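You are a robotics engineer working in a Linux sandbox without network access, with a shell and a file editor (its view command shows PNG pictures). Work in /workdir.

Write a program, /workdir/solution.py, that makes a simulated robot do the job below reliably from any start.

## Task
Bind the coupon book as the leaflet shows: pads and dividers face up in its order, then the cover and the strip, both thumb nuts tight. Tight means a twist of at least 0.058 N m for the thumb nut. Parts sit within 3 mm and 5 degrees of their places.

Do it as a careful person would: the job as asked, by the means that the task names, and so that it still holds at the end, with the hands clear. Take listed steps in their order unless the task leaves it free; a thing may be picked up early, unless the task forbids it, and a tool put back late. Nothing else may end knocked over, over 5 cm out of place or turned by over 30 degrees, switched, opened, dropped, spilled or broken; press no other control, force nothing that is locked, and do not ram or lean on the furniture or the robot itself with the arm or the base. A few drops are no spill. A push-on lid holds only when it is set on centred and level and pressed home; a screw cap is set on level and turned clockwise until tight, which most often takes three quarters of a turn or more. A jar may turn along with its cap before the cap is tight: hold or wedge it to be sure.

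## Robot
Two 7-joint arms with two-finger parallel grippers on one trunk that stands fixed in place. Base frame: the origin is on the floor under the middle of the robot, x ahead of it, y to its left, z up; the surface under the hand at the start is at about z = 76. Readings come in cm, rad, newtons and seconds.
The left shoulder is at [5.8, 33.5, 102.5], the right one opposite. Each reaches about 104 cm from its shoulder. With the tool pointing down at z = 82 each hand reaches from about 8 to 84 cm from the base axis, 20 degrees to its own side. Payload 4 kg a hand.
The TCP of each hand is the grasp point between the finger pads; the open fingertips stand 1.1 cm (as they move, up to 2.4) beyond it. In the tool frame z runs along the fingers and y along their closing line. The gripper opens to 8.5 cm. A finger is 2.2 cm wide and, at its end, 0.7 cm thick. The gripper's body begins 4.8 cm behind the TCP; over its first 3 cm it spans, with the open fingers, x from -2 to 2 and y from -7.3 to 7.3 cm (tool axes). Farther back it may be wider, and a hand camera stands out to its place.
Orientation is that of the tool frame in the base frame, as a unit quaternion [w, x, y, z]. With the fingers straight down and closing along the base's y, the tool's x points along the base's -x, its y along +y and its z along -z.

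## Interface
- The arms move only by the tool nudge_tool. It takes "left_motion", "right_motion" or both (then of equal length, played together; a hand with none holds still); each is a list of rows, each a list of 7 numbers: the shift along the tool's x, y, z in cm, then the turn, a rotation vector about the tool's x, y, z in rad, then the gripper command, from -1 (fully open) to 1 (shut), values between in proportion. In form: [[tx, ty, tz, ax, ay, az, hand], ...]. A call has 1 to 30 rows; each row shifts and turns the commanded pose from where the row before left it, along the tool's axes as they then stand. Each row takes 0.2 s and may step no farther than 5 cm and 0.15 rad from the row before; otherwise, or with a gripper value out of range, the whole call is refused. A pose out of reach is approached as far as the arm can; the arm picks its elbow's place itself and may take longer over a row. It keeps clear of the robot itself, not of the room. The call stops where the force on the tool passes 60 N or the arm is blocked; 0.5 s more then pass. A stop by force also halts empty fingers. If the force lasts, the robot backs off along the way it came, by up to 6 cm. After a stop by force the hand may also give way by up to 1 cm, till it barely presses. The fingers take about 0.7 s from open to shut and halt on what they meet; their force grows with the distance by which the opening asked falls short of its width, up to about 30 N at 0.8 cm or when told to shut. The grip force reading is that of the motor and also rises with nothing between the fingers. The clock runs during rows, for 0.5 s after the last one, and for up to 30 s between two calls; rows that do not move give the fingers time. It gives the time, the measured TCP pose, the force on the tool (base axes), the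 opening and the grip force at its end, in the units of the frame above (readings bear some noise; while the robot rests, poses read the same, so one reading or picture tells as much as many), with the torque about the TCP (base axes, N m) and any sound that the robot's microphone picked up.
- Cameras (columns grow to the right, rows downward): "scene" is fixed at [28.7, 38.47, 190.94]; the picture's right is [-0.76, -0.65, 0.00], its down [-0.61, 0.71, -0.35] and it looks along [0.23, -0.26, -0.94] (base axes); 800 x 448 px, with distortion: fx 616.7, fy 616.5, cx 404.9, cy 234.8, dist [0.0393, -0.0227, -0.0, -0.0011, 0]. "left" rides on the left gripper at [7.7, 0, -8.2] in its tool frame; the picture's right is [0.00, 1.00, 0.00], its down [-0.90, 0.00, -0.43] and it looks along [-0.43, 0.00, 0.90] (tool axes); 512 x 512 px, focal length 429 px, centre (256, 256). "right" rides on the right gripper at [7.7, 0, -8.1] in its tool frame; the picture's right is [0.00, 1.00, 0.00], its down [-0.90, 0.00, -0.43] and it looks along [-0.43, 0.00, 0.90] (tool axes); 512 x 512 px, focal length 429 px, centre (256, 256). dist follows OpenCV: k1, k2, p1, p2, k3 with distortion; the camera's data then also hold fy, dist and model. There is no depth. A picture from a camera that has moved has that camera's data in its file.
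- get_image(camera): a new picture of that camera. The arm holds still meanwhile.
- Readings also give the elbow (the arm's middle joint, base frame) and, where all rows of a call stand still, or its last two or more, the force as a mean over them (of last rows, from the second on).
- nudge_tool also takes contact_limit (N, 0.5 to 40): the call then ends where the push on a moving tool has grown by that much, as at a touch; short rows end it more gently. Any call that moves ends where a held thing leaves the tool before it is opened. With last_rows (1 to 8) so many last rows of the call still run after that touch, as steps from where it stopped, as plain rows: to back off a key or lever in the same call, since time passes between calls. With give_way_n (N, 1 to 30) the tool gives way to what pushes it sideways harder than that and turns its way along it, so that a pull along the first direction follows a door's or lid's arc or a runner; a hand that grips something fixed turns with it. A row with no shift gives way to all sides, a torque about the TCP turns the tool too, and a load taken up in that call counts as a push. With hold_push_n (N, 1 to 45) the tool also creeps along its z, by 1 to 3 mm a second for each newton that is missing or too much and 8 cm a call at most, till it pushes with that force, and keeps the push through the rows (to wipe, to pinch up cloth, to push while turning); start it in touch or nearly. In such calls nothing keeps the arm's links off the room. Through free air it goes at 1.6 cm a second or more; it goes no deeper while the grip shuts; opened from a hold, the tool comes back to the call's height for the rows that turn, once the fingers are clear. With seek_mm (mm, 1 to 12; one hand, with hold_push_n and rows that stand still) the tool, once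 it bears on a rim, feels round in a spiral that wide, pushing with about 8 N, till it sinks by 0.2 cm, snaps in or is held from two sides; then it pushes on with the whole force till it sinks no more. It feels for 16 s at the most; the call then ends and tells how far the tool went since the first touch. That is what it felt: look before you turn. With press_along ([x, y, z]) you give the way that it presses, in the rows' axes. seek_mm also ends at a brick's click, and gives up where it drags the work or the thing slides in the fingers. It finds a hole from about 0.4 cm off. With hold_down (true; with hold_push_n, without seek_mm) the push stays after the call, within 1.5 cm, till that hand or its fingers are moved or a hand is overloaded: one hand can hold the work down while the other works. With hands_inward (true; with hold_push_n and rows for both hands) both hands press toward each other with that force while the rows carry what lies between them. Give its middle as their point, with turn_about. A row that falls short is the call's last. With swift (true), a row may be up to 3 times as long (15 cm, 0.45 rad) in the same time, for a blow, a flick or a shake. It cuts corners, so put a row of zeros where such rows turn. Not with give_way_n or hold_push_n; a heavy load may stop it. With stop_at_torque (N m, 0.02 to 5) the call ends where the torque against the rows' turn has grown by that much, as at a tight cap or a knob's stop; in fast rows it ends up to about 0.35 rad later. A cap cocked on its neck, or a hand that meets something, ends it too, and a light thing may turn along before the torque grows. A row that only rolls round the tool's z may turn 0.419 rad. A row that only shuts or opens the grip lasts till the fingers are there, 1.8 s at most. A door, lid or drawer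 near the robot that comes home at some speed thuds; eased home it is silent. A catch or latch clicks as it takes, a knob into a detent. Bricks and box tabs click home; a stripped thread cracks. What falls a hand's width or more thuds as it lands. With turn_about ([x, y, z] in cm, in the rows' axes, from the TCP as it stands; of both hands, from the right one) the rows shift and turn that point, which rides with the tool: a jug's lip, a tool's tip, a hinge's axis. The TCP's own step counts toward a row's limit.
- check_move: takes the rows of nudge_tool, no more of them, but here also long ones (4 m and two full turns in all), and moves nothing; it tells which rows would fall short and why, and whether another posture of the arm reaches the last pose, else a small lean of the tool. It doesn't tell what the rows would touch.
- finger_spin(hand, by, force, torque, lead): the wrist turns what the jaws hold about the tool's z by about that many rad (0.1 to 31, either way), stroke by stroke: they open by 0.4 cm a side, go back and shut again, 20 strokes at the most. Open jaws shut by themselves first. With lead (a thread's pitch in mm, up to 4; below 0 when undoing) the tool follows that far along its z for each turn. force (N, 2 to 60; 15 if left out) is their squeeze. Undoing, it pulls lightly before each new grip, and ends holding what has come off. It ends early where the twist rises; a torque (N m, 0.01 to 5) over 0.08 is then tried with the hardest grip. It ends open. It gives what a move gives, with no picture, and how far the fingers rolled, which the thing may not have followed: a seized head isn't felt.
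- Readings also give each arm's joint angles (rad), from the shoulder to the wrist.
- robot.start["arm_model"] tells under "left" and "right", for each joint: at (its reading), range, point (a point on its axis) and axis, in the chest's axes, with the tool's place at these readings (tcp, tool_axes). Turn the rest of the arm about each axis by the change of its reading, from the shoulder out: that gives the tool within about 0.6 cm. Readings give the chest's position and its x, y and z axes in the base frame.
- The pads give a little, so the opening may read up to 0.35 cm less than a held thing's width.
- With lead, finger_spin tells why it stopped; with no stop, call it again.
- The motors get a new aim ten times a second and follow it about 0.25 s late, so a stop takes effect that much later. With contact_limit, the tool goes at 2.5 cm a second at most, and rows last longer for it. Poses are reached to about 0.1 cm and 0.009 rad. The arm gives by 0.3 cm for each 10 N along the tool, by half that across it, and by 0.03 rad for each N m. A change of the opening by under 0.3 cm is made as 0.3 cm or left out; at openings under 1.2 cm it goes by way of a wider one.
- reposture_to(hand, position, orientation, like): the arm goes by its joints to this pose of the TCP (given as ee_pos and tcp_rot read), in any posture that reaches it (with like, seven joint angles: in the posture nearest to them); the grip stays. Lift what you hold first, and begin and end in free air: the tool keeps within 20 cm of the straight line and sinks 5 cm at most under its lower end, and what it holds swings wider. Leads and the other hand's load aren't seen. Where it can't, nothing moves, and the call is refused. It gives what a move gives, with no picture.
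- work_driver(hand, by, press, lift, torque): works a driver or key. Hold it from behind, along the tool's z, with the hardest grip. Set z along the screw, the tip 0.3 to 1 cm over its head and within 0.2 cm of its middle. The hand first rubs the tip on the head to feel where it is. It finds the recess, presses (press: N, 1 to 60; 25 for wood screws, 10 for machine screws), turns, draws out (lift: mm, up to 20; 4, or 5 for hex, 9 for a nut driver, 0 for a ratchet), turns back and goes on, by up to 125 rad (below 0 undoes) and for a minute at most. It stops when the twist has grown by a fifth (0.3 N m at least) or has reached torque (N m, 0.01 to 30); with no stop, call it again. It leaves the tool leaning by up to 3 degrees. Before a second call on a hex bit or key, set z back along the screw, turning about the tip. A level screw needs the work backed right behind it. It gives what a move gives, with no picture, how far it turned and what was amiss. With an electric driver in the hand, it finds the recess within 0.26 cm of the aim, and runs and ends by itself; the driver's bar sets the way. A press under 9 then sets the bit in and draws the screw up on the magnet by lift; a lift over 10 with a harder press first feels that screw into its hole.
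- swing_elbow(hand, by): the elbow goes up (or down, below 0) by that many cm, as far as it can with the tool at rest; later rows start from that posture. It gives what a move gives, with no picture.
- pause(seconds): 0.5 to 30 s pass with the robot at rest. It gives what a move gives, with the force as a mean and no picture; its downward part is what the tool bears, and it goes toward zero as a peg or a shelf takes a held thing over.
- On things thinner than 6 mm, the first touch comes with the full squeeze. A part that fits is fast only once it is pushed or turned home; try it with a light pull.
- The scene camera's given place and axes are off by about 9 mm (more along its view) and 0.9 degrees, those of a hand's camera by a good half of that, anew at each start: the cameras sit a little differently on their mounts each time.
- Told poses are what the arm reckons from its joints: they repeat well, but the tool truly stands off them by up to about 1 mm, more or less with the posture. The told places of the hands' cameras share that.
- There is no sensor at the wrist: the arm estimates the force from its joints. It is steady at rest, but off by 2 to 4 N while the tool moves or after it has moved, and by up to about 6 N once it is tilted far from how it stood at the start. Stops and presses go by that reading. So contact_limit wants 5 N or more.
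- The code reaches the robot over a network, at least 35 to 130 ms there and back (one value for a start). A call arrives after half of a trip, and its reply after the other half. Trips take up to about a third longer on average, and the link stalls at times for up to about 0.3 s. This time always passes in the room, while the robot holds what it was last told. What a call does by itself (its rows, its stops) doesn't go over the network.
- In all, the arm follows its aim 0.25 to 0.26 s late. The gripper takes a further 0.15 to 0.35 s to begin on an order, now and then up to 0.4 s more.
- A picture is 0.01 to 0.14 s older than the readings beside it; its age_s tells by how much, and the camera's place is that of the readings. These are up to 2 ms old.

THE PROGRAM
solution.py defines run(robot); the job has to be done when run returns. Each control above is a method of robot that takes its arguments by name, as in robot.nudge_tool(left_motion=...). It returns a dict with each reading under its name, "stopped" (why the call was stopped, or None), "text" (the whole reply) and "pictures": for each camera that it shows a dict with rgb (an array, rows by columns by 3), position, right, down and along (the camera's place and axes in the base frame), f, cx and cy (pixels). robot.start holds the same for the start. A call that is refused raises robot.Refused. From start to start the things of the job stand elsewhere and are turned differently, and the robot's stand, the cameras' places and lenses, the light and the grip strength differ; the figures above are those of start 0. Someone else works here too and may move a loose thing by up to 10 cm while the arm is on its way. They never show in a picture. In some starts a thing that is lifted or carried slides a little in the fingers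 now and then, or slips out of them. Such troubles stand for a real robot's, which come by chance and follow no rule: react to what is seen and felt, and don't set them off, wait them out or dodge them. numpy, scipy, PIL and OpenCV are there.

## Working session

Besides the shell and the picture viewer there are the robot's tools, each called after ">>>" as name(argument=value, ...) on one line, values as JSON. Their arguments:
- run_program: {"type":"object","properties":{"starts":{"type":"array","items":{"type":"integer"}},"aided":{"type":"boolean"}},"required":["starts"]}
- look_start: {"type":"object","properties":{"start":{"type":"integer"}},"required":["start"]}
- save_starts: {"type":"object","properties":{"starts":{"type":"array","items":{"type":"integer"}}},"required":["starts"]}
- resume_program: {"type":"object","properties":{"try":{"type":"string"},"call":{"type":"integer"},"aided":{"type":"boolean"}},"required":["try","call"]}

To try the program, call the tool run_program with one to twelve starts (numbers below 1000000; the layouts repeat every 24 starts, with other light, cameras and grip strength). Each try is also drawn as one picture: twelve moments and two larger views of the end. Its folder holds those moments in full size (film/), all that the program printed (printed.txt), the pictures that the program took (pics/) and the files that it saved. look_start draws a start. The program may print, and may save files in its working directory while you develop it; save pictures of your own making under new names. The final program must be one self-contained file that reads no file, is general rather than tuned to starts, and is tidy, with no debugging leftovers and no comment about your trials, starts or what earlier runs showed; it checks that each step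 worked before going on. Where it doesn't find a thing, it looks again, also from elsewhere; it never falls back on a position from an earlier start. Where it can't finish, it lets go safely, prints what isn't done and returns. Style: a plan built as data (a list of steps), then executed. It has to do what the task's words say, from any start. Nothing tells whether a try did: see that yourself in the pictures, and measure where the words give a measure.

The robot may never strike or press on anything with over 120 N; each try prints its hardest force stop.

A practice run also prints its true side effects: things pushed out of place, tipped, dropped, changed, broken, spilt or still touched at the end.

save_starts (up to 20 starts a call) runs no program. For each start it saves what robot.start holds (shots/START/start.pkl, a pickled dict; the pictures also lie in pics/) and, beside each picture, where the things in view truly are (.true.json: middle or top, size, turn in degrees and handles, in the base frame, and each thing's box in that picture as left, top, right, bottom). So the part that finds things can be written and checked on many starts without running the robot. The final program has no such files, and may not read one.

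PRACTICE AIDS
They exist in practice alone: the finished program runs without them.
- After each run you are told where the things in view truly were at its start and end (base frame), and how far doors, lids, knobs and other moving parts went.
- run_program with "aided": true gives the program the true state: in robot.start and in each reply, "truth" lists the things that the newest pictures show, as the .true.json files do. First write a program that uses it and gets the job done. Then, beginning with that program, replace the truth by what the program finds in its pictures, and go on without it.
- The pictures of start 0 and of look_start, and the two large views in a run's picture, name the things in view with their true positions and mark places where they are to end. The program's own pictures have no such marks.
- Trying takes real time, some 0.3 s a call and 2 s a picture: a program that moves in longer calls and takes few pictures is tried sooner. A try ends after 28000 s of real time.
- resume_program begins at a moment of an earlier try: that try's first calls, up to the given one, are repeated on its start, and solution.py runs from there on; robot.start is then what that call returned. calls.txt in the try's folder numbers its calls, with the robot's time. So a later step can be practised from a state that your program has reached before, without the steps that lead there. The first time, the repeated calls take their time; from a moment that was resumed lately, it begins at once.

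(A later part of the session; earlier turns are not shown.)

```bash
cd /workdir; for s in 16 13 18 5 4 19 21 17; do echo -n "$s: "; grep "^X \(before\|A0 \|A5 \|A12 \|A14 \|twist\)" runs/033_start$s/dev.txt | sed 's/.* t \([0-9]*\) real \([0-9]*\)/\1:\2/' | tr '\n' ' '; echo; done; grep -n "^X A" runs/033_start21/dev.txt | sed 's/.*total//' | cut -c1-130 | tail -4; echo; sed -n '/== laying the white/,/== laying the pink/p' runs/033_start8/dev.txt | cut -c1-190; echo; sed -n '/== tight/,$p' runs/033_start0/dev.txt | cut -c1-190 | head -20
```

```text
16: 644:2541 661:2786 693:3404 736:4447 748:4746 770:5235 
13: 473:1963 489:2267 522:2980 565:3937 577:4279 606:4968 
18: 487:1930 505:2196 538:2847 586:3840 599:4122 628:4852 
5: 1024:3782 1044:4054 1081:4823 1131:5932 1146:6221 
4: 454:1849 474:2156 507:2971 556:4227 570:4612 598:5236 
19: 575:2235 594:2592 635:3406 695:4661 711:5002 751:5837 
21: 438:1705 459:2428 501:4305 
17: 572:2251 589:2599 621:3398 666:4551 679:4894 709:5721 
 1504.0 rel 332 z 81.9 book ([67.6, 4.8], -136.0) strip z 81.0 tilt 0 hold z 82.63 F 5 t 526 real 5485
 1671.0 rel 165 z 81.9 book ([67.6, 4.8], -136.0) strip z 81.0 tilt 0 hold z 82.64 F 6 t 535 real 5919
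 1838.0 rel 358 z 81.8 book ([67.6, 4.8], -136.0) strip z 81.0 tilt 0 hold z 82.62 F 6 t 543 real 6218
 2006.0 rel 190 z 81.8 book ([67.6, 4.8], -135.0) strip z 81.0 tilt 0 hold z 82.64 F 5 t 552 real 6727

== laying the white divider on the posts t 330.1
   grasp left x-0.0 s180 t35 r-0 o0.53
   [pic 47 pick t332.8]
   spot None
While laying the white divider on the posts: the white divider is not where it was.
   [pic 48 glances t338.6]
   [pic 49 glances t342.2]
   recognise white divider True (array([23.61, 32.33, 78.02]), '')
   book False support 0.00 sight 0.00 moved [0. 0.] -0.00  vs truth [ 0.01  0.06 -0.  ] yaw 0.3 tilt 0.0/0
   grasp left x-0.0 s0 t-24 r0 o0.46
   [pic 50 pick t353.8]
   spot None
While laying the white divider on the posts: the white divider is not where it was.
   [pic 51 glances t362.1]
   [pic 52 glances t365.7]
   recognise white divider True (array([29.83, 22.93, 77.84]), '')
   book False support 1.00 sight 0.18 moved [0. 0.] -0.00  vs truth [ 0.01  0.06 -0.  ] yaw 0.3 tilt 0.0/0
   pressed left [31.47, 22.92, 80.01] [-0.4, 0.8, 7.2]
   fell short left (np.float64(0.912908113492806), np.float64(0.1328394163713019)) [ 0.3  0.7 -0.3  1.9  0.1  0.8  1. ]
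   pressed left [34.51, 11.36, 79.1] [-1.5, -1.8, -1.1]
   [pic 53 glances t404.5]
   [pic 54 glances t408.1]
   recognise white divider True (array([32.51, 18.88, 77.35]), '')
   book False support 0.00 sight 0.00 moved [0. 0.] -0.00 
   grasp left x4.5 s180 t12 r-0 o0.26
   [pic 55 pick t421.6]
   spot ('0.84 sight 0.73', array([0.  , 0.04, 0.  ]), 'discord 0.26', '')
   grip 4.50 5.6 36.0 [-1.0, -1.2, 0.3]
   [pic 56 sight t429.9]
   in hand support 0.86 sight 0.57
      change [0.08 0.05 0.  ] [-0.87  0.8   0.64] 
   book True support 0.98 sight 0.35 moved [-0.04  0.02] -0.38  vs truth [-0.03  0.07 -0.  ] yaw -0.1 tilt 0.0/0
   [pic 57 sight t435.6]
   in hand support 0.88 sight 0.57
      change [ 0.04 -0.01  0.01] [ 0.71  0.16 -0.07] 
   [pic 58 inspect t439.7]
   seated True [-0.02  0.05  0.02] [-0.29  0.16  0.2 ] support 0.93 sight 0.74 
   book True support 0.88 sight 0.88 moved [0.17 0.04] -0.42  vs truth [ 0.14  0.11 -0.  ] yaw -0.5 tilt 0.0/0
   real 417 s
== laying the pink pad on the posts t 439.7

== tightening t 406.4
   [pic 65 bring_hands t415.3]
   book False support 0.38 sight 0.98 moved [0. 0.] 0.00  vs truth [ 0.01 -0.05 -0.  ] yaw 0.3 tilt 0.0/0
While tightening: the book is not where it was.
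   real 28 s
Not done: tightening.
```

```bash
cd /workdir; sed -n '/== laying the brown/,$p' runs/033_start22/dev.txt | cut -c1-170 | awk '{k=substr($0,1,22); if (k!=p) print; p=k}' | head -48; echo ======; sed -n '/== laying the front/,$p' runs/033_start9/dev.txt | cut -c1-170 | head -62
```

```text
== laying the brown divider on the posts t 190.6
   grasp left x-0.8 s178 t35 r4 o0.70
   [pic 27 pick t200.4]
   spot ('0.85 sight 1.00', array([ 0.02, -0.11,  0.04]), 'discord 0.38', ' vs truth [0.15 0.02 0.04] yaw 0.1 tilt 0.3/0')
While laying the brown divider on the posts: the brown divider is not where it was.
   [pic 28 glances t206.5]
   [pic 29 glances t210.2]
   recognise brown divider True (array([53.69,  1.46, 77.4 ]), ' vs truth [ 0.04 -0.01 -0.  ] yaw 0.2 tilt 0.0/0')
   book False support 0.00 sight 0.00 moved [0. 0.] -0.00 
   grasp left x0.0 s0 t0 r5 o0.70
   [pic 30 pick t226.9]
   spot ('0.96 sight 1.00', array([-0.03,  0.  ,  0.03]), 'discord 0.10', ' vs truth [ 0.   -0.01  0.03] yaw 0.2 tilt 0.2/0')
   grip 4.50 5.38 33.8 [-0.9, 0.5, -0.7]
   call nudge_tool left 20 [44.62 38.44 88.22] F [1.4, -0.9, -1.9] w 4.29 0.1 q [-0.5  0.4 -0.5  2.   0.3  0.7  1.4] t 238.0 stopped in row 18 (left hand): the held thing
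While laying the brown divider on the posts: the brown divider has left the fingers.
   [pic 31 glances t247.6]
   [pic 32 glances t251.2]
   recognise brown divider True (array([44.72, 35.51, 77.61]), ' vs truth [-0.01  0.03  1.01] yaw -0.1 tilt 21.2/19')
   book True support 0.82 sight 1.00 moved [-0.02 -0.01] -0.17  vs truth [0.07 0.02 0.  ] yaw 1.0 tilt 0.0/0
   pressed right [42.48, 35.53, 79.44] [1.6, 1.0, 2.7]
   fell short right (np.float64(0.6385122298000909), np.float64(0.2907074357291733)) [ 1.3  1.3 -0.1  0.5  0.8  1.2  0. ]
   pressed right [39.8, 36.29, 78.84] [6.2, -2.0, 6.7]
   [pic 33 glances t288.0]
   [pic 34 glances t291.5]
   recognise brown divider True (array([44.72, 35.55, 77.54]), ' vs truth [-0.05  0.03  0.94] yaw 0.0 tilt 20.5/19')
   book True support 0.76 sight 1.00 moved [-0.06 -0.  ] 0.39  vs truth [0.01 0.02 0.  ] yaw 1.4 tilt 0.0/0
While laying the brown divider on the posts: neither hand can get at the brown divider.
   [pic 35 glances t306.7]
   [pic 36 glances t310.2]
   recognise brown divider True (array([44.7 , 35.49, 77.58]), ' vs truth [0.01 0.01 0.98] yaw -0.2 tilt 21.1/19')
   book True support 0.80 sight 1.00 moved [0.05 0.02] -0.79  vs truth [0.05 0.04 0.  ] yaw 0.6 tilt 0.0/0
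   pressed right [42.51, 35.45, 79.41] [1.3, -0.5, 5.1]
   fell short right (np.float64(0.6167009533912424), np.float64(0.2804984405785325)) [ 1.3  1.3 -0.1  0.5  0.7  1.2  0. ]
   pressed right [39.87, 36.21, 78.85] [4.8, -2.5, 5.9]
   [pic 37 glances t347.6]
   [pic 38 glances t351.9]
   recognise brown divider True (array([44.72, 35.51, 77.55]), ' vs truth [-0.01  0.03  0.95] yaw -0.1 tilt 20.1/19')
   book True support 0.79 sight 1.00 moved [ 0.01 -0.02] 0.46  vs truth [0.07 0.02 0.  ] yaw 0.1 tilt 0.0/0
While laying the brown divider on the posts: neither hand can get at the brown divider.
   [pic 39 glances t365.8]
   [pic 40 glances t369.3]
   recognise brown divider True (array([44.73, 35.48, 77.52]), ' vs truth [0.02 0.04 0.92] yaw -0.2 tilt 20.1/19')
   book True support 0.82 sight 1.00 moved [0.01 0.03] -0.33  vs truth [0.08 0.05 0.  ] yaw -0.3 tilt 0.0/0
   pressed right [42.46, 35.49, 79.39] [0.7, -1.2, 4.9]
   fell short right (np.float64(0.6125170105538836), np.float64(0.34349219027017835)) [ 1.3  1.3 -0.1  0.5  0.7  1.2  0.1]
   pressed right [39.81, 36.28, 78.83] [5.8, -3.6, 5.7]
   call reposture_to left 0 [ 25.83  53.51 109.47] F [0.1, -0.3, -0.8] w 8.5 0.0 q [-1.2 -0.1 -0.3  1.8 -0.   1.4 -0.7] t 408.8 None []
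   [pic 41 glances t411.5]
======
== laying the front cover on the posts t 342.2
   grasp left x0.0 s0 t0 r0 o0.30
   [pic 51 pick t348.8]
   spot ('1.00 sight 1.00', array([-0.01, -0.02, -0.01]), 'discord 0.04', ' vs truth [ 0.01 -0.   -0.01] yaw -0.1 tilt 0.5/0')
   grip 4.70 5.59 30.1 [0.3, 0.9, 0.1]
   call nudge_tool left 8 [40.71 38.37 85.31] F [0.8, -0.3, 0.1] w 4.61 1.0 q [-0.3  0.4 -0.2  2.1  0.1  0.7  1.6] t 356.7 stopped in row 8 (left hand): the held thing le
While laying the front cover on the posts: the front cover has left the fingers.
   [pic 52 glances t367.1]
   [pic 53 glances t370.6]
   recognise front cover True (array([39.15, 38.43, 77.14]), ' vs truth [-0.03  0.05  0.54] yaw 0.4 tilt 10.2/9')
   book True support 0.81 sight 1.00 moved [-0.06  0.09] -0.79  vs truth [-0.04  0.04 -0.  ] yaw -0.3 tilt 0.0/0
   grasp left x-5.1 s180 t45 r-0 o0.04
   [pic 54 pick t391.0]
   spot ('1.00 sight 1.00', array([ 0.22, -0.06, -0.12]), 'discord 0.02', ' vs truth [0.19 0.01 0.41] yaw 0.3 tilt 10.0/9')
While laying the front cover on the posts: the fingers missed the front cover.
   [pic 55 glances t403.2]
   [pic 56 glances t406.7]
   recognise front cover True (array([39.33, 38.25, 76.86]), ' vs truth [-0.05  0.03  0.26] yaw -0.4 tilt 4.4/3')
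   book True support 0.87 sight 1.00 moved [0.11 0.17] -1.45  vs truth [-0.03  0.01 -0.  ] yaw 0.3 tilt 0.0/0
   grasp left x-5.0 s180 t45 r-0 o0.14
   [pic 57 pick t424.6]
   spot ('0.98 sight 1.00', array([ 0.13, -0.03, -0.17]), 'discord 0.03', ' vs truth [0.08 0.01 0.09] yaw -0.5 tilt 4.2/3')
   grip 4.70 5.59 36.3 [-0.6, -0.3, 10.1]
   [pic 58 sight t432.9]
   in hand support 0.82 sight 0.44
      change [-2.34 -0.05 -0.21] [-0.83  7.02  0.48]  vs truth [-2.19 -0.12  0.92] yaw -0.2 tilt 7.2/5
   book True support 0.88 sight 0.98 moved [0.  0.2] 0.17  vs truth [-0.02  0.   -0.  ] yaw -0.5 tilt 0.0/0
   call nudge_tool left 12 [45.31 40.18 84.22] F [1.7, -0.9, 3.7] w 5.59 36.0 q [-0.5  0.9  0.3  1.6 -0.8  1.5 -0.3] t 437.4 stopped in row 6 (left hand): the force on th
   [pic 59 sight t439.6]
   in hand support 0.98 sight 0.45
      change [ 1.3   0.04 -0.1 ] [-0.06 -0.   -0.73]  vs truth [-0.94 -0.02  0.16] yaw -1.2 tilt 0.6/1
   book True support 0.77 sight 0.73 moved [-0.    0.03] 0.35  vs truth [-0.03  0.04 -0.  ] yaw -0.2 tilt 0.0/0
   call nudge_tool left 11 [45.28 41.51 84.22] F [2.2, 0.9, 2.1] w 5.59 36.2 q [-0.5  0.9  0.3  1.6 -0.8  1.5 -0.3] t 444.5 stopped in row 6 (left hand): the force on the
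   [pic 60 sight t446.9]
   in hand support 0.97 sight 0.47
      change [ 0.19 -0.02 -0.01] [-0.03 -0.05  0.15]  vs truth [-0.74 -0.06  0.07] yaw -1.0 tilt 0.2/0
   book True support 0.82 sight 0.96 moved [ 0. -0.] -0.02  vs truth [ 0.08  0.04 -0.  ] yaw -0.2 tilt 0.0/0
   call nudge_tool left 12 [45.36 41.71 84.22] F [1.6, 0.2, 2.8] w 5.59 36.0 q [-0.5  0.9  0.3  1.6 -0.8  1.5 -0.3] t 451.4 stopped in row 7 (left hand): the force on the
   [pic 61 sight t453.6]
   in hand support 0.98 sight 0.46
      change [-0.03 -0.02  0.01] [ 0.08 -0.08 -0.25]  vs truth [-0.83 -0.14  0.16] yaw -1.4 tilt 0.5/1
   book True support 0.82 sight 0.97 moved [-0.   -0.02] -0.02  vs truth [-0.03  0.02 -0.  ] yaw -0.2 tilt 0.0/0
   call nudge_tool left 11 [45.12 41.62 84.24] F [0.2, 0.3, 2.3] w 5.59 35.7 q [-0.5  0.9  0.3  1.6 -0.8  1.5 -0.3] t 458.2 stopped in row 6 (left hand): the force on the
   [pic 62 sight t460.3]
   in hand support 1.00 sight 0.45
      change [-0.22 -0.   -0.38] [-0.18  3.68  0.  ]  vs truth [-0.96 -0.    0.93] yaw -0.2 tilt 4.1/6
   book True support 0.82 sight 0.97 moved [0.01 0.01] -0.13  vs truth [-0.02  0.02 -0.  ] yaw -0.4 tilt 0.0/0
   call nudge_tool left 12 [45.32 41.47 84.18] F [1.6, 0.3, 1.5] w 5.59 35.9 q [-0.6  1.   0.3  1.6 -0.8  1.6 -0.3] t 465.2 stopped in row 8 (left hand): the force on the
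   call nudge_tool left 2 [41.06 39.22 85.7 ] F [0.2, -1.6, 2.0] w 4.49 0.0 q [-0.6  0.9  0.3  1.8 -0.8  1.5 -0.2] t 467.5 stopped in row 2 (left hand): the held thing le
While laying the front cover on the posts: the front cover has left the fingers.
   [pic 63 glances t474.4]
   [pic 64 glances t477.9]
   recognise front cover True (array([40.47, 33.55, 78.7 ]), ' vs truth [-0.05  0.06  2.1 ] yaw 0.0 tilt 46.1/46')
   book True support 0.77 sight 1.00 moved [-0.04  0.03] 0.19  vs truth [-0.06  0.06 -0.  ] yaw -0.2 tilt 0.0/0
   cannot follow right [ 26.39 -53.35 109.46] -> [37.47 33.65 87.74] wind 45 2 spare 4.7 [ 0.4 -0.2  1.   1.8  0.1  1.4  0.6]
   call reposture_to right 0 [ 26.37 -53.4  109.51] F [-0.4, -1.2, 1.1] w 8.52 0.1 q [-0.8 -0.1  0.   1.8  0.   1.4  0.8] t 500.6 None []
   call reposture_to right 0 [ 26.36 -53.39 109.51] F [-0.4, 0.7, 1.5] w 8.52 0.0 q [-0.8 -0.1  0.   1.8  0.   1.4  0.8] t 502.8 None []
   call reposture_to right 0 [ 26.4  -53.32 109.47] F [-0.8, 0.3, 1.6] w 8.52 0.0 q [-0.8 -0.1  0.   1.8  0.   1.4  0.8] t 505.1 None []
While laying the front cover on the posts: the front cover can neither be taken nor slid.
   [pic 65 glances t508.5]
   [pic 66 glances t512.0]
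   recognise front cover True (array([40.46, 33.53, 78.69]), ' vs truth [-0.03  0.06  2.09] yaw 0.0 tilt 46.1/46')
```

```bash
cd /workdir; cat pv.py | head -20; python pv.py 3 0.8 033_start8:47,48,49 033_start0:65 033_start22:31 033_start9:58; sed -n '/    def spot/,/    def settle/p;/    def levels/,/    def glances/p' src/e_scout.py; sed -n '/^def discord/,/^def hole_c/p' src/c_vision.py; grep -n "Part(" src/a_base.py
```

```text
import pickle,sys,cv2,numpy as np
# pv.py cols scale run:idx,idx ...
c=int(sys.argv[1]); s=float(sys.argv[2]); ims=[]
for a in sys.argv[3:]:
    r,ix=a.split(':'); log=pickle.load(open(f'/workdir/runs/{r}/log.pkl','rb'))['log']
    for i in map(int,ix.split(',')):
        im=cv2.resize(cv2.imdecode(log[i]['picture']['rgb'],1)[:,:,::-1],None,fx=s,fy=s,interpolation=cv2.INTER_AREA if s<1 else cv2.INTER_CUBIC); cv2.putText(im,f"{r[4:]} {i} {log[i]['tag'].split(':')[-1]}",(3,14),0,.5,(0,255,0),1); ims.append(im)
while len(ims)%c: ims.append(ims[0]*0)
cv2.imwrite('/workdir/tmp/a.png',np.vstack([np.hstack(ims[i:i+c]) for i in range(0,len(ims),c)]))
    def spot(self, part, placed, views, radius, leeway):
        """The part's fit in these views, if it lies within radius of this place."""
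        shape = self.desk.shape(part)
        sight = [judge(shape, placed, [view]).in_sight for view in views]
        if max(sight) < 0.5:
            return None
        rough = likely_places(part, views[np.argmax(sight)], placed, (radius, radius), (-3, 0, 3), 0.15)
        views = [view for view, share in zip(views, sight) if share > 0.3]
        best = surest([fit(shape, start, views, leeway, NARROW) for start in [placed] + [pair[0] for pair in rough[:3]]])
        return best if best.good(0.62) and gap(best.pose, placed)[0] < radius else None

    def settle(self, part, views):
    def levels(self, *heights):
        """Planes over the whole board, each with how far a part may lie from its origin and how it may be turned."""
        return [(self.desk.board @ shift(z=height), (BOARD_LENGTH / 2, BOARD_WIDTH / 2 + 4), range(0, 180, 4)) for height in heights]

    def slopes(self, part):
        """The same for the planes in which a part may lean against the book's front or its posts."""
        top, planes = stack_height(self.desk.stacked), []
        for (y, z), angle in product(((-BACK.width / 2, top), (BACK.hole_y, POST_HEIGHT)), (20, 35, 50, 65)):
            floor = 0 if y < 0 else top
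            run = max((z - floor) / np.sin(np.radians(angle)), part.width / 2)
            if run < part.width + 1.5:
                frame = self.desk.book @ shift(0, y, z) @ turn("x", angle) @ shift(0, part.width / 2 - run)
                planes.append((frame, (8, 2), range(-28, 29, 4)))
        return planes

    def recognise(self, part, views, planes, leeway):
        """Finds the part wherever it lies in these views, near one of the planes; tells whether it did."""
        desk, shape, fits = self.desk, self.desk.shape(part), []
        face, rise = desk.face(part)
        for view, (frame, reach, yaws) in product(views, planes):
            for pair in likely_places(face, view, frame @ shift(z=rise), reach, yaws, 0.25)[:10]:
                cost, placed = card_pose(face, pair, view)
                if cost < 0.5:
                    fits.append(fit(shape, placed @ shift(z=-rise), views, leeway, WIDE))
        others = [(other, placed) for other, placed in desk.places.items() if other is not part and other is not BACK]
        rated = []
        for found in (found for found in fits if found.good(0.6, 0.6)):
            shown = found.pose @ shift(z=rise)
            off = discord(face, shown, views)
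            if not any(gap(shown, placed)[0] < 1.5 and discord(other, placed, views) < off for other, placed in others):
                rated.append((found.support - off, found))
        merit, found = max(rated, key=lambda pair: pair[0], default=(0, None))
        if merit > 0.42:
            placed = holes_to_the_back(part, laid_flat(shape, found, views), views)
            desk.places[part] = placed @ turn("z", 180 * (part is STRIP and placed[:3, 1] @ desk.board[:3, 1] < 0))
        return merit > 0.42

    def glances(self, last):
def discord(part, placed, views):
    """How far the colours at this pose are from the part's."""
    half, face = part.length / 2, part.thick
    patches = [(grid(np.linspace(-3, 3, 9), part.hole_y + np.array([-0.3, 0.3]), (face,)), part.spine or part.colour)]
    if part is not STRIP:
        patches += [(grid(np.linspace(-2.5, half - 1, 10), np.linspace(-2, 0.7, 5), (face,)), part.colour),
                    (arc(np.array([-4.35, -0.62, face]), 0.55, 0, np.pi, 12)[:, :3], part.daisy or part.colour)]
    tints = [(view.tint(apply(placed, points)), colour) for view in views for points, colour in patches]
    squares = [((tint - colour) ** 2).sum() for tint, colour in tints if tint is not None]
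    return np.sqrt(np.mean(squares)) if squares else 1.0


def find_brass_spots(view, frame, length, width):
    """Places on the frame's plane, best first, that show a brass spot of a nut's size."""
    step = 0.15
    image, valid = view.from_above(frame @ shift(z=NUT_SHOULDER), length, width, step)
    logs = np.log(image / view.grey + 12)
    brass = (np.clip(logs[..., :2].mean(2) - logs[..., 2], 0, 0.6) * valid).astype("f4")
    spots = cv2.morphologyEx(brass, cv2.MORPH_TOPHAT, np.ones((17, 17)))
    spots = cv2.GaussianBlur(spots, (0, 0), 0.45 / step) - cv2.GaussianBlur(spots, (0, 0), 1.0 / step)
    rows, columns = np.nonzero((spots > 0.025) & (spots == cv2.dilate(spots, np.ones((9, 9)))))
    order = np.argsort(-spots[rows, columns])
    return [frame @ shift(map_axis(length, step)[columns[k]], map_axis(width, step)[rows[k]]) for k in order]


def nut_fits(ground, views, tilts=NUT_TILTS):
    """Fits of a nut near this level frame, resting with any of these tilts."""
    beside = [shift(x, y) for x, y in product((0, 0.2, -0.2), repeat=2)]
    around = [turn("z", yaw) for yaw in range(0, 360, 30)]
    return [fit_nut(ground @ start @ resting(tilt), views, NARROW) for tilt in tilts for start in (around if tilt % 180 else beside)]


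def nut_merit(found, views):
    """A fit's support, less if the nut's end or a ridge of its knurl is uneven there, more if only the foot has a bore."""
    def shades(radii, heights, count):
        points = [arc(z * UP, radius, 0, np.pi, count)[:, :3] for radius, z in product(radii, heights)]
        return np.log(sample(view.image, view.project(apply(found.pose, points)))[..., :2].mean(-1) + 10)

    patches, bores = [(0, 1e-6)], []
    for view in (view for view in views if view.sees(view.project(footing(found.pose)[:3, 3] + NUT_RADIUS * UP))):
        eye = unit(apply(invert(found.pose), view.camera[:3, 3]))
        knurl = shades([NUT_RADIUS], np.linspace(0.17, 0.78, 6), 40)
        areas = 0.11 * np.maximum(arc(np.zeros(3), 1, 0, np.pi, 40)[:, :3] @ eye - 0.15, 0)
        patches += zip(np.abs(knurl - knurl.mean(0)).mean(0), areas)
        z, radii = (NUT_HEIGHT, (0.15, 0.35, 0.48)) if eye[2] > 0 else (0, (0.45, 0.6))
        end, share = shades(radii, [z], 14), max(abs(eye[2]) - 0.15, 0)
        patches.append((np.abs(end - end.mean()).mean(), 1.2 * share))
        bores.append(-np.sign(eye[2]) * share * (min(np.abs(shades((0.1, 0.2), [z], 7) - end.mean()).mean(), 0.2) - 0.08))
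    unevenness, areas = np.transpose(patches)
    return found.support - 4 * np.average(unevenness, weights=areas) + 2 * np.mean(bores or 0) - 0.05 * rolls(found.pose)


def fit_nut(start, views, reaches):
    rest = resting(tilt_of(start))

    def shape(eye):
        edges = nut_shape(apply(invert(rest), eye))
        return np.c_[apply(rest, edges[:, :3]), edges[:, 3:6] @ rest[:3, :3].T, edges[:, 6]]

    found = fit(shape, footing(start), views, ROLLING if rolls(start) else UPRIGHT, reaches)
    return replace(found, pose=found.pose @ rest)


def holed_cards(view, frame, length, width):
    """The cards with two holes, of about a pad's size, that lie near the frame's plane."""
    part, shape = LAYERS[0], part_shape(LAYERS[0])
    fits = [fit(shape, holes_to_the_back(part, rough, [view]), [view], FLAT, NARROW)
            for rough in find_rectangles(view, frame, length, width, part, range(0, 180, 4), 0.25)[:14]]
    return [f.pose for f in fits if f.good(0.92) and hole_contrast(part, f.pose, [view]) > 0.25]


def find_board(views, about, reach, step):
    """The board, a light rectangle on a dark top, within reach of the pose about; and how much of its rim shows."""
    size = BOARD_LENGTH + 2 * reach[0] + 4, BOARD_WIDTH + 2 * reach[1] + 4
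    rises = 0
    for view in views:
        image, valid = view.from_above(about, *size, step)
        light = np.log(image.min(2) + 12)
        usable = cv2.erode(valid.astype("u1"), np.ones((5, 5)))
        dx, dy = (cv2.GaussianBlur(cv2.Sobel(light, -1, *order, scale=0.25), (5, 5), 0) * usable
                  for order in ((1, 0), (0, 1)))
        rises = np.maximum(rises, np.clip(np.array([dx, -dx, dy, -dy]) / 0.5, 0, 1))
    ends = [slid(cv2.blur(rises[k], (1, int(BOARD_WIDTH / step))), side * BOARD_LENGTH / 2 / step, 0)
            for k, side in ((0, -1), (1, 1))]
    sides = [slid(cv2.blur(rises[k], (int(BOARD_LENGTH / step), 1)), 0, side * BOARD_WIDTH / 2 / step)
             for k, side in ((2, -1), (3, 1))]
    xs, ys = np.meshgrid(map_axis(size[0], step), map_axis(size[1], step))
    score = sum(ends + sides) / 4 * (np.abs(xs) <= reach[0]) * (np.abs(ys) <= reach[1])
    peak = np.unravel_index(score.argmax(), score.shape)
    return about @ shift(xs[peak], ys[peak]), score[peak]


def board_around(cards, views):
    """The board on which these cards lie, or None where they say too little."""
    if len(cards) < 2:
        return None
    headings = np.array([heading(card) for card in cards])
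    apart = wrap(2 * (headings[:, None] - headings)) / 2
    chief = (np.abs(apart) < 5).sum(0).argmax()
    agreed = np.abs(apart[:, chief]) < 5
    middle = np.mean([card[:2, 3] for card in cards], 0, where=agreed[:, None])
    about = shift(*middle, BOARD_TOP) @ turn("z", headings[chief] + np.median(apart[agreed, chief]))
    if about[:2, 1] @ middle < 0:
        about = about @ turn("z", 180)
    places = apply(invert(about), [card[:3, 3] for card in cards])[agreed, :2]
    about = about @ shift(*(places.max(0) + places.min(0)) / 2)
    board, rim_seen = find_board(views, about, (BOARD_LENGTH / 2, BOARD_WIDTH / 2) - np.ptp(places, axis=0) / 2, 0.4)
    return board if agreed.sum() >= 2 and rim_seen > 0.3 else None
33:    return Part(shade + " pad", 12.0, 5.4, 0.6, colour, daisy=CREAM)
37:    return Part(shade + " divider", 12.0, 5.4, 0.15, colour, tab=1.2)
42:BACK = Part("back cover", 12.4, 5.6, 0.3, PURPLE)
43:COVER = Part("front cover", 12.4, 5.6, 0.25, (1.0, 0.88, 0.83), spine=PURPLE)
44:PANEL, PANEL_Y = Part("floral panel", 11.8, 3.8, COVER.thick, COVER.colour), -0.7
45:STRIP = Part("binding strip", 10.8, 1.5, 0.3, BRASS, hole_y=0.0)
```

View /workdir/tmp/a.png

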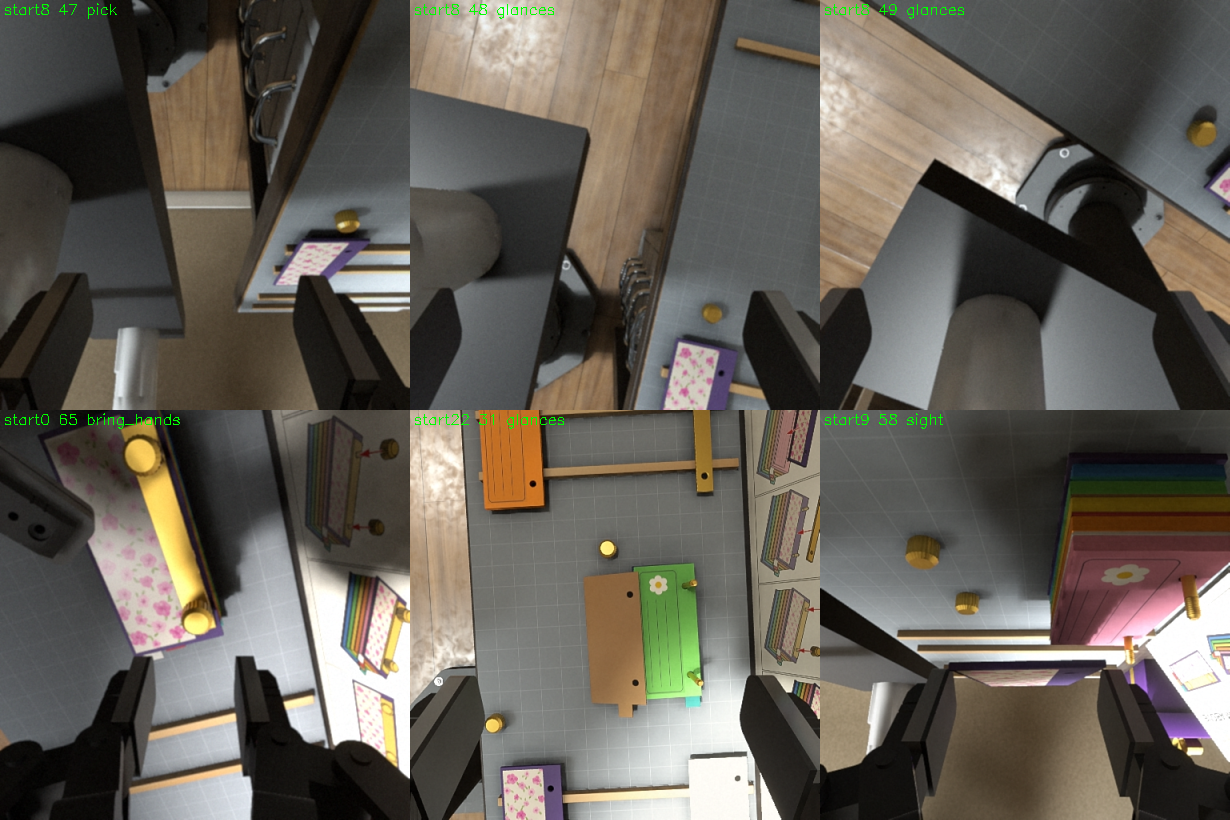

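```bash
cd /workdir; sed -n 1,14p runs/033_start8/dev.txt | cut -c1-150; sed -n '/    def sweep/,/    def straighten/p;/    def settle/,/    def calibrate/p' src/e_scout.py; sed -n '/== laying the binding/,/== setting/p' runs/033_start5/dev.txt | grep -v "pic\|book" | cut -c1-150 | head -40; grep -h "^   grasp" runs/03[13]*/dev.txt | awk '{x=substr($3,2); t=substr($5,2); if ((x>3||x<-3)) print $3,$5}' | sort | uniq -c | sort -rn | head -12 | tr '\n' ';'
```

```text
== finding the parts t 0.0
   [pic 0 sweep t20.6]
   [pic 1 sweep t22.3]
   [pic 2 sweep t24.2]
   [pic 3 sweep t26.6]
   [pic 4 sweep t28.5]
   [pic 5 calibrate t38.6]
   [pic 6 calibrate t40.5]
   [pic 7 calibrate t43.2]
   [pic 8 calibrate t46.9]
   [pic 9 calibrate t50.7]
   recognise white divider False False
   [pic 10 glances t80.1]
   [pic 11 glances t83.6]
    def sweep(self, spin=0):
        """Views from above, from one end of the board to the other."""
        board = self.desk.board
        targets = apply(board, [(x, 0, 0) for x in self.SWEEP])
        return [self.pilot.look_at(self.watcher(targets), target, 35, heading(board) + 180 + spin, 25) for target in targets]

    def survey(self):
        desk = self.desk
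        views = self.sweep()
        desk.board = find_board(views, desk.board, (6, 6), 0.25)[0]
        self.sort_cards(views, DEPTH_GUESSES)
        if len(desk.places) < 4:
            raise Trouble("too few of the parts are in sight")
        self.calibrate(views[0].arm, views)
        self.sort_cards(views, (0,))
        self.straighten_board(views)
        for part in PARTS:
            if not self.settle(part, views) and not self.recognise(part, views, self.levels(RAIL_HEIGHT), ON_BOARD):
                self.search(part)
        self.note_rails()
        desk.nuts = self.nuts_in(views, [ON_FOOT])

    def sort_cards(self, views, depths):
        """Finds all that has a pad's outline and tells the cards apart by their colours."""
        sample_card, groups = LAYERS[0], []
        for view, depth in product(views, depths):
            plane = self.desk.board @ shift(z=RAIL_HEIGHT + 0.4 + depth)
            for rough in find_rectangles(view, plane, BOARD_LENGTH + 8, BOARD_WIDTH + 8, sample_card, range(0, 180, 4))[:9]:
                found = fit(lambda eye: rim(sample_card, eye), rough, [view], FLAT, NARROW)
                if found.good(0.8, 0.75):
                    near = [group for group in groups if gap(group[0][0], found.pose)[0] < 3]
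                    (near[0].append if near else lambda sighting: groups.append([sighting]))((found.pose, view))
        self.desk.places = {}
        options = [[[card_pose(card, (placed, placed @ turn("z", 180)), view) for placed, view in group]
                    for group in groups] for card in CARDS]
        costs = np.array([[np.mean([cost for cost, _ in sightings]) for sightings in row] for row in options])
        for row, column in zip(*linear_sum_assignment(np.minimum(costs, 0.5).reshape(len(CARDS), -1))):
            if costs[row, column] < 0.5:
                self.desk.places[CARDS[row]] = min(options[row][column], key=lambda option: option[0])[1]

    def straighten_board(self, views):
    def settle(self, part, views):
        """Puts a part that was seen roughly on the board or on the rails, whichever fits; tells whether one does."""
        rough = self.desk.places.pop(part, None)
        fits = [self.spot(part, shift(z=BOARD_TOP + height - rough[2, 3]) @ level(rough), views, 2.5, ON_BOARD)
                for height in (0, RAIL_HEIGHT) if rough is not None]
        if any(fits):
            self.desk.places[part] = holes_to_the_back(part, surest(fits).pose, views)
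        return any(fits)

    def calibrate(self, arm, views=()):
== laying the binding strip on the posts t 568.8
   grasp left x0.1 s180 t-24 r0 o0.46
   spot ('1.00 sight 1.00', array([ 0.  ,  0.01, -0.11]), 'discord 0.11', ' vs truth [ 0.09 -0.08 -0.11] yaw -0.1 tilt 0.0/0')
   grip 0.60 1.48 28.6 [0.2, 0.6, 0.1]
   call nudge_tool left 15 [61.81 12.48 88.75] F [-1.7, 1.1, -0.7] w 0.55 0.0 q [ 0.3  0.8 -0.6  1.4  0.9  1.2 -1.9] t 579.4 stopped in row 13 (left h
While laying the binding strip on the posts: the binding strip has left the fingers.
   let go at [62.49 13.16 86.57]
   recognise binding strip True (array([64.22, 15.17, 76.6 ]), ' vs truth [ 0.07 -0.05 -0.  ] yaw -0.4 tilt 0.0/180')
   pressed left [63.43, 15.75, 79.2] [0.7, -0.2, 2.3]
   pressed left [63.54, 18.61, 79.01] [-0.4, -5.2, 4.4]
   recognise binding strip True (array([64.43, 17.2 , 76.61]), ' vs truth [ 0.13 -0.    0.01] yaw 0.2 tilt 11.6/180')
   grasp left x-4.2 s-1 t-24 r-3 o0.03
   spot ('0.84 sight 1.00', array([-0.09, -0.01, -0.09]), 'discord 0.04', ' vs truth [ 0.04  0.   -0.07] yaw 0.4 tilt 11.6/180')
While laying the binding strip on the posts: the fingers missed the binding strip.
   recognise binding strip True (array([64.63, 17.04, 76.61]), ' vs truth [ 0.09 -0.02  0.01] yaw 0.3 tilt 11.7/180')
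   grasp left x-4.2 s-1 t-24 r-3 o0.04
   spot ('0.83 sight 1.00', array([-0.01,  0.  , -0.07]), 'discord 0.03', ' vs truth [ 0.08 -0.01 -0.06] yaw 0.6 tilt 11.6/180')
While laying the binding strip on the posts: the fingers missed the binding strip.
   recognise binding strip True (array([64.82, 16.88, 76.66]), ' vs truth [ 0.06 -0.04  0.06] yaw -0.3 tilt 11.9/180')
   grasp left x-4.2 s-1 t-24 r-3 o0.09
   spot ('0.83 sight 1.00', array([-0.01, -0.03, -0.09]), 'discord 0.02', ' vs truth [ 0.05 -0.05 -0.03] yaw -0.0 tilt 11.9/180')
While laying the binding strip on the posts: the fingers missed the binding strip.
   recognise binding strip True (array([65.  , 16.73, 76.61]), ' vs truth [ 0.12 -0.03  0.01] yaw -0.5 tilt 11.7/180')
   grasp left x-4.2 s-1 t-24 r-3 o0.05
   spot ('0.83 sight 1.00', array([-0.02,  0.02, -0.07]), 'discord 0.01', ' vs truth [ 0.1   0.01 -0.06] yaw -0.2 tilt 11.7/180')
While laying the binding strip on the posts: the fingers missed the binding strip.
   recognise binding strip True (array([65.22, 16.54, 76.57]), ' vs truth [ 0.1  -0.02 -0.03] yaw -0.2 tilt 11.1/180')
   pressed left [64.17, 17.58, 79.08] [-0.5, -1.5, 6.1]
   pressed left [64.48, 18.82, 79.07] [-2.0, -5.7, 5.2]
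   recognise binding strip True (array([65.22, 16.53, 76.63]), ' vs truth [ 0.11 -0.    0.03] yaw -0.1 tilt 10.9/180')
   grasp left x0.4 s180 t-24 r0 o0.00
   spot ('0.99 sight 1.00', array([-0.04, -0.02, -0.08]), 'discord 0.07', ' vs truth [ 0.06 -0.01 -0.05] yaw -0.0 tilt 10.9/180')
While laying the binding strip on the posts: the fingers missed the binding strip.
   recognise binding strip True (array([65.65, 16.18, 76.62]), ' vs truth [ 0.12 -0.1   0.02] yaw -0.5 tilt 11.2/180')
   pressed left [64.54, 17.11, 79.09] [-2.1, 0.2, 5.0]
   pressed left [67.44, 22.15, 79.08] [-2.9, -5.9, 5.0]
   recognise binding strip True (array([65.65, 16.2 , 76.6 ]), ' vs truth [ 0.1  -0.12 -0.  ] yaw -0.3 tilt 0.0/180')
While laying the binding strip on the posts: neither hand can get at the binding strip.
   recognise binding strip True (array([65.66, 16.18, 76.6 ]), ' vs truth [ 0.11 -0.09 -0.  ] yaw -0.4 tilt 0.0/180')
   pressed left [65.03, 16.81, 79.12] [0.0, -2.5, 3.2]
     14 x-0.0 t-12;     12 x-0.1 t15;     11 x4.4 t-12;      9 x-0.1 t-35;      7 x4.7 t-45;      6 x-0.1 t-12;      5 x4.5 t-35;      5 x-0.0 t-24;      3 x4.5 t0;      3 x-0.1 t-24;      2 x-0.2 t60;      2 x-0.1 t60;
```

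```bash
cd /workdir; sed -n 14,20p runs/033_start8/dev.txt | cut -c1-150; python pv.py 4 0.6 033_start8:1,2,3,4,10,11,51,52; grep -c "recognise" runs/033_start*/dev.txt | tr '\n' ' '; for f in runs/03[13]*/dev.txt; do sed -n '1,/== calibrating/p' $f | grep recognise | cut -c1-70 | sed "s|^|$f|"; done; sed -n 20,46p src/a_base.py
```

```text
   [pic 11 glances t83.6]
   recognise white divider True (array([20.12, 39.25, 78.9 ]), '')
   book True support 0.96 sight 1.00 moved [0. 0.] 0.00  vs truth [ 0.02  0.05 -0.  ] yaw -0.1 tilt 0.0/0
   recognise binding strip True (array([48.75, 58.99, 77.4 ]), ' vs truth [ 0.01  0.05 -0.  ] yaw -0.1 tilt 0.0/0')
   real 394 s
== calibrating the other camera t 83.6
   [pic 12 calibrate t114.8]
runs/033_start0/dev.txt:1 runs/033_start13/dev.txt:2 runs/033_start16/dev.txt:4 runs/033_start17/dev.txt:2 runs/033_start18/dev.txt:1 runs/033_start19/dev.txt:5 runs/033_start21/dev.txt:1 runs/033_start22/dev.txt:19 runs/033_start4/dev.txt:2 runs/033_start5/dev.txt:15 runs/033_start8/dev.txt:18 runs/033_start9/dev.txt:10 runs/031_start0/dev.txt   recognise binding strip True (array([79.73, 10.83, 77.4 ]), ' vs tr
runs/031_start13/dev.txt   recognise red divider True (array([31.32, 70.5 , 77.4 ]), ' vs trut
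runs/031_start13/dev.txt   recognise binding strip True (array([48.7 , 54.04, 77.4 ]), ' vs tr
runs/031_start16/dev.txt   recognise binding strip True (array([48.72, 59.07, 77.4 ]), ' vs tr
runs/031_start17/dev.txt   recognise red divider True (array([31.37, 70.51, 77.4 ]), ' vs trut
runs/031_start17/dev.txt   recognise binding strip True (array([48.74, 54.02, 77.4 ]), ' vs tr
runs/031_start18/dev.txt   recognise binding strip True (array([53.7 , 53.95, 77.4 ]), ' vs tr
runs/031_start19/dev.txt   recognise binding strip True (array([83.27, 14.48, 77.4 ]), ' vs tr
runs/031_start21/dev.txt   recognise binding strip True (array([83.3 , 14.42, 77.4 ]), ' vs tr
runs/031_start22/dev.txt   recognise binding strip True (array([53.72, 53.98, 77.4 ]), ' vs tr
runs/031_start4/dev.txt   recognise binding strip True (array([79.69,  3.69, 77.4 ]), ' vs tr
runs/031_start5/dev.txt   recognise binding strip True (array([83.07, 21.4 , 77.4 ]), ' vs tr
runs/031_start8/dev.txt   recognise brown divider True (array([48.67,  6.49, 77.4 ]), ' vs tr
runs/031_start8/dev.txt   recognise binding strip True (array([48.72, 59.01, 77.4 ]), ' vs tr
runs/031_start9/dev.txt   recognise binding strip True (array([48.76, 53.99, 77.4 ]), ' vs tr
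runs/033_start0/dev.txt   recognise binding strip True (array([79.75, 10.84, 77.4 ]), ' vs tr
runs/033_start13/dev.txt   recognise red divider True (array([31.33, 70.47, 77.4 ]), ' vs trut
runs/033_start13/dev.txt   recognise binding strip True (array([48.74, 54.01, 77.4 ]), ' vs tr
runs/033_start16/dev.txt   recognise binding strip True (array([48.67, 59.04, 77.4 ]), ' vs tr
runs/033_start17/dev.txt   recognise red divider True (array([31.39, 70.5 , 77.4 ]), ' vs trut
runs/033_start17/dev.txt   recognise binding strip True (array([48.74, 54.02, 77.4 ]), ' vs tr
runs/033_start18/dev.txt   recognise binding strip True (array([53.65, 53.94, 77.4 ]), ' vs tr
runs/033_start19/dev.txt   recognise binding strip True (array([83.25, 14.46, 77.4 ]), ' vs tr
runs/033_start21/dev.txt   recognise binding strip True (array([83.29, 14.39, 77.4 ]), ' vs tr
runs/033_start22/dev.txt   recognise orange pad True (array([36.18, 53.91, 77.4 ]), ' vs truth
runs/033_start22/dev.txt   recognise binding strip True (array([53.7 , 53.97, 77.4 ]), ' vs tr
runs/033_start4/dev.txt   recognise brown divider True (array([ 42.56, -33.41,  77.4 ]), ' vs
runs/033_start4/dev.txt   recognise binding strip True (array([79.72,  3.7 , 77.4 ]), ' vs tr
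runs/033_start5/dev.txt   recognise binding strip True (array([83.07, 21.41, 77.4 ]), ' vs tr
runs/033_start8/dev.txt   recognise white divider False False
runs/033_start8/dev.txt   recognise white divider True (array([20.12, 39.25, 78.9 ]), '')
runs/033_start8/dev.txt   recognise binding strip True (array([48.75, 58.99, 77.4 ]), ' vs tr
runs/033_start9/dev.txt   recognise binding strip True (array([48.72, 53.99, 77.4 ]), ' vs tr
class Part:
    name: str
    length: float
    width: float
    thick: float
    colour: tuple
    hole_y: float = 1.8
    tab: float = 0.0
    spine: tuple = None
    daisy: tuple = None


def pad(shade, colour):
    return Part(shade + " pad", 12.0, 5.4, 0.6, colour, daisy=CREAM)


def divider(shade, colour):
    return Part(shade + " divider", 12.0, 5.4, 0.15, colour, tab=1.2)


# Colours are red, green and blue against the grey board, scaled so that the greatest is 1.
PURPLE, CREAM, BRASS = (0.83, 0.64, 1.0), (1.0, 0.93, 0.86), (1.0, 0.74, 0.28)
BACK = Part("back cover", 12.4, 5.6, 0.3, PURPLE)
COVER = Part("front cover", 12.4, 5.6, 0.25, (1.0, 0.88, 0.83), spine=PURPLE)
PANEL, PANEL_Y = Part("floral panel", 11.8, 3.8, COVER.thick, COVER.colour), -0.7
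STRIP = Part("binding strip", 10.8, 1.5, 0.3, BRASS, hole_y=0.0)
LAYERS = [
```

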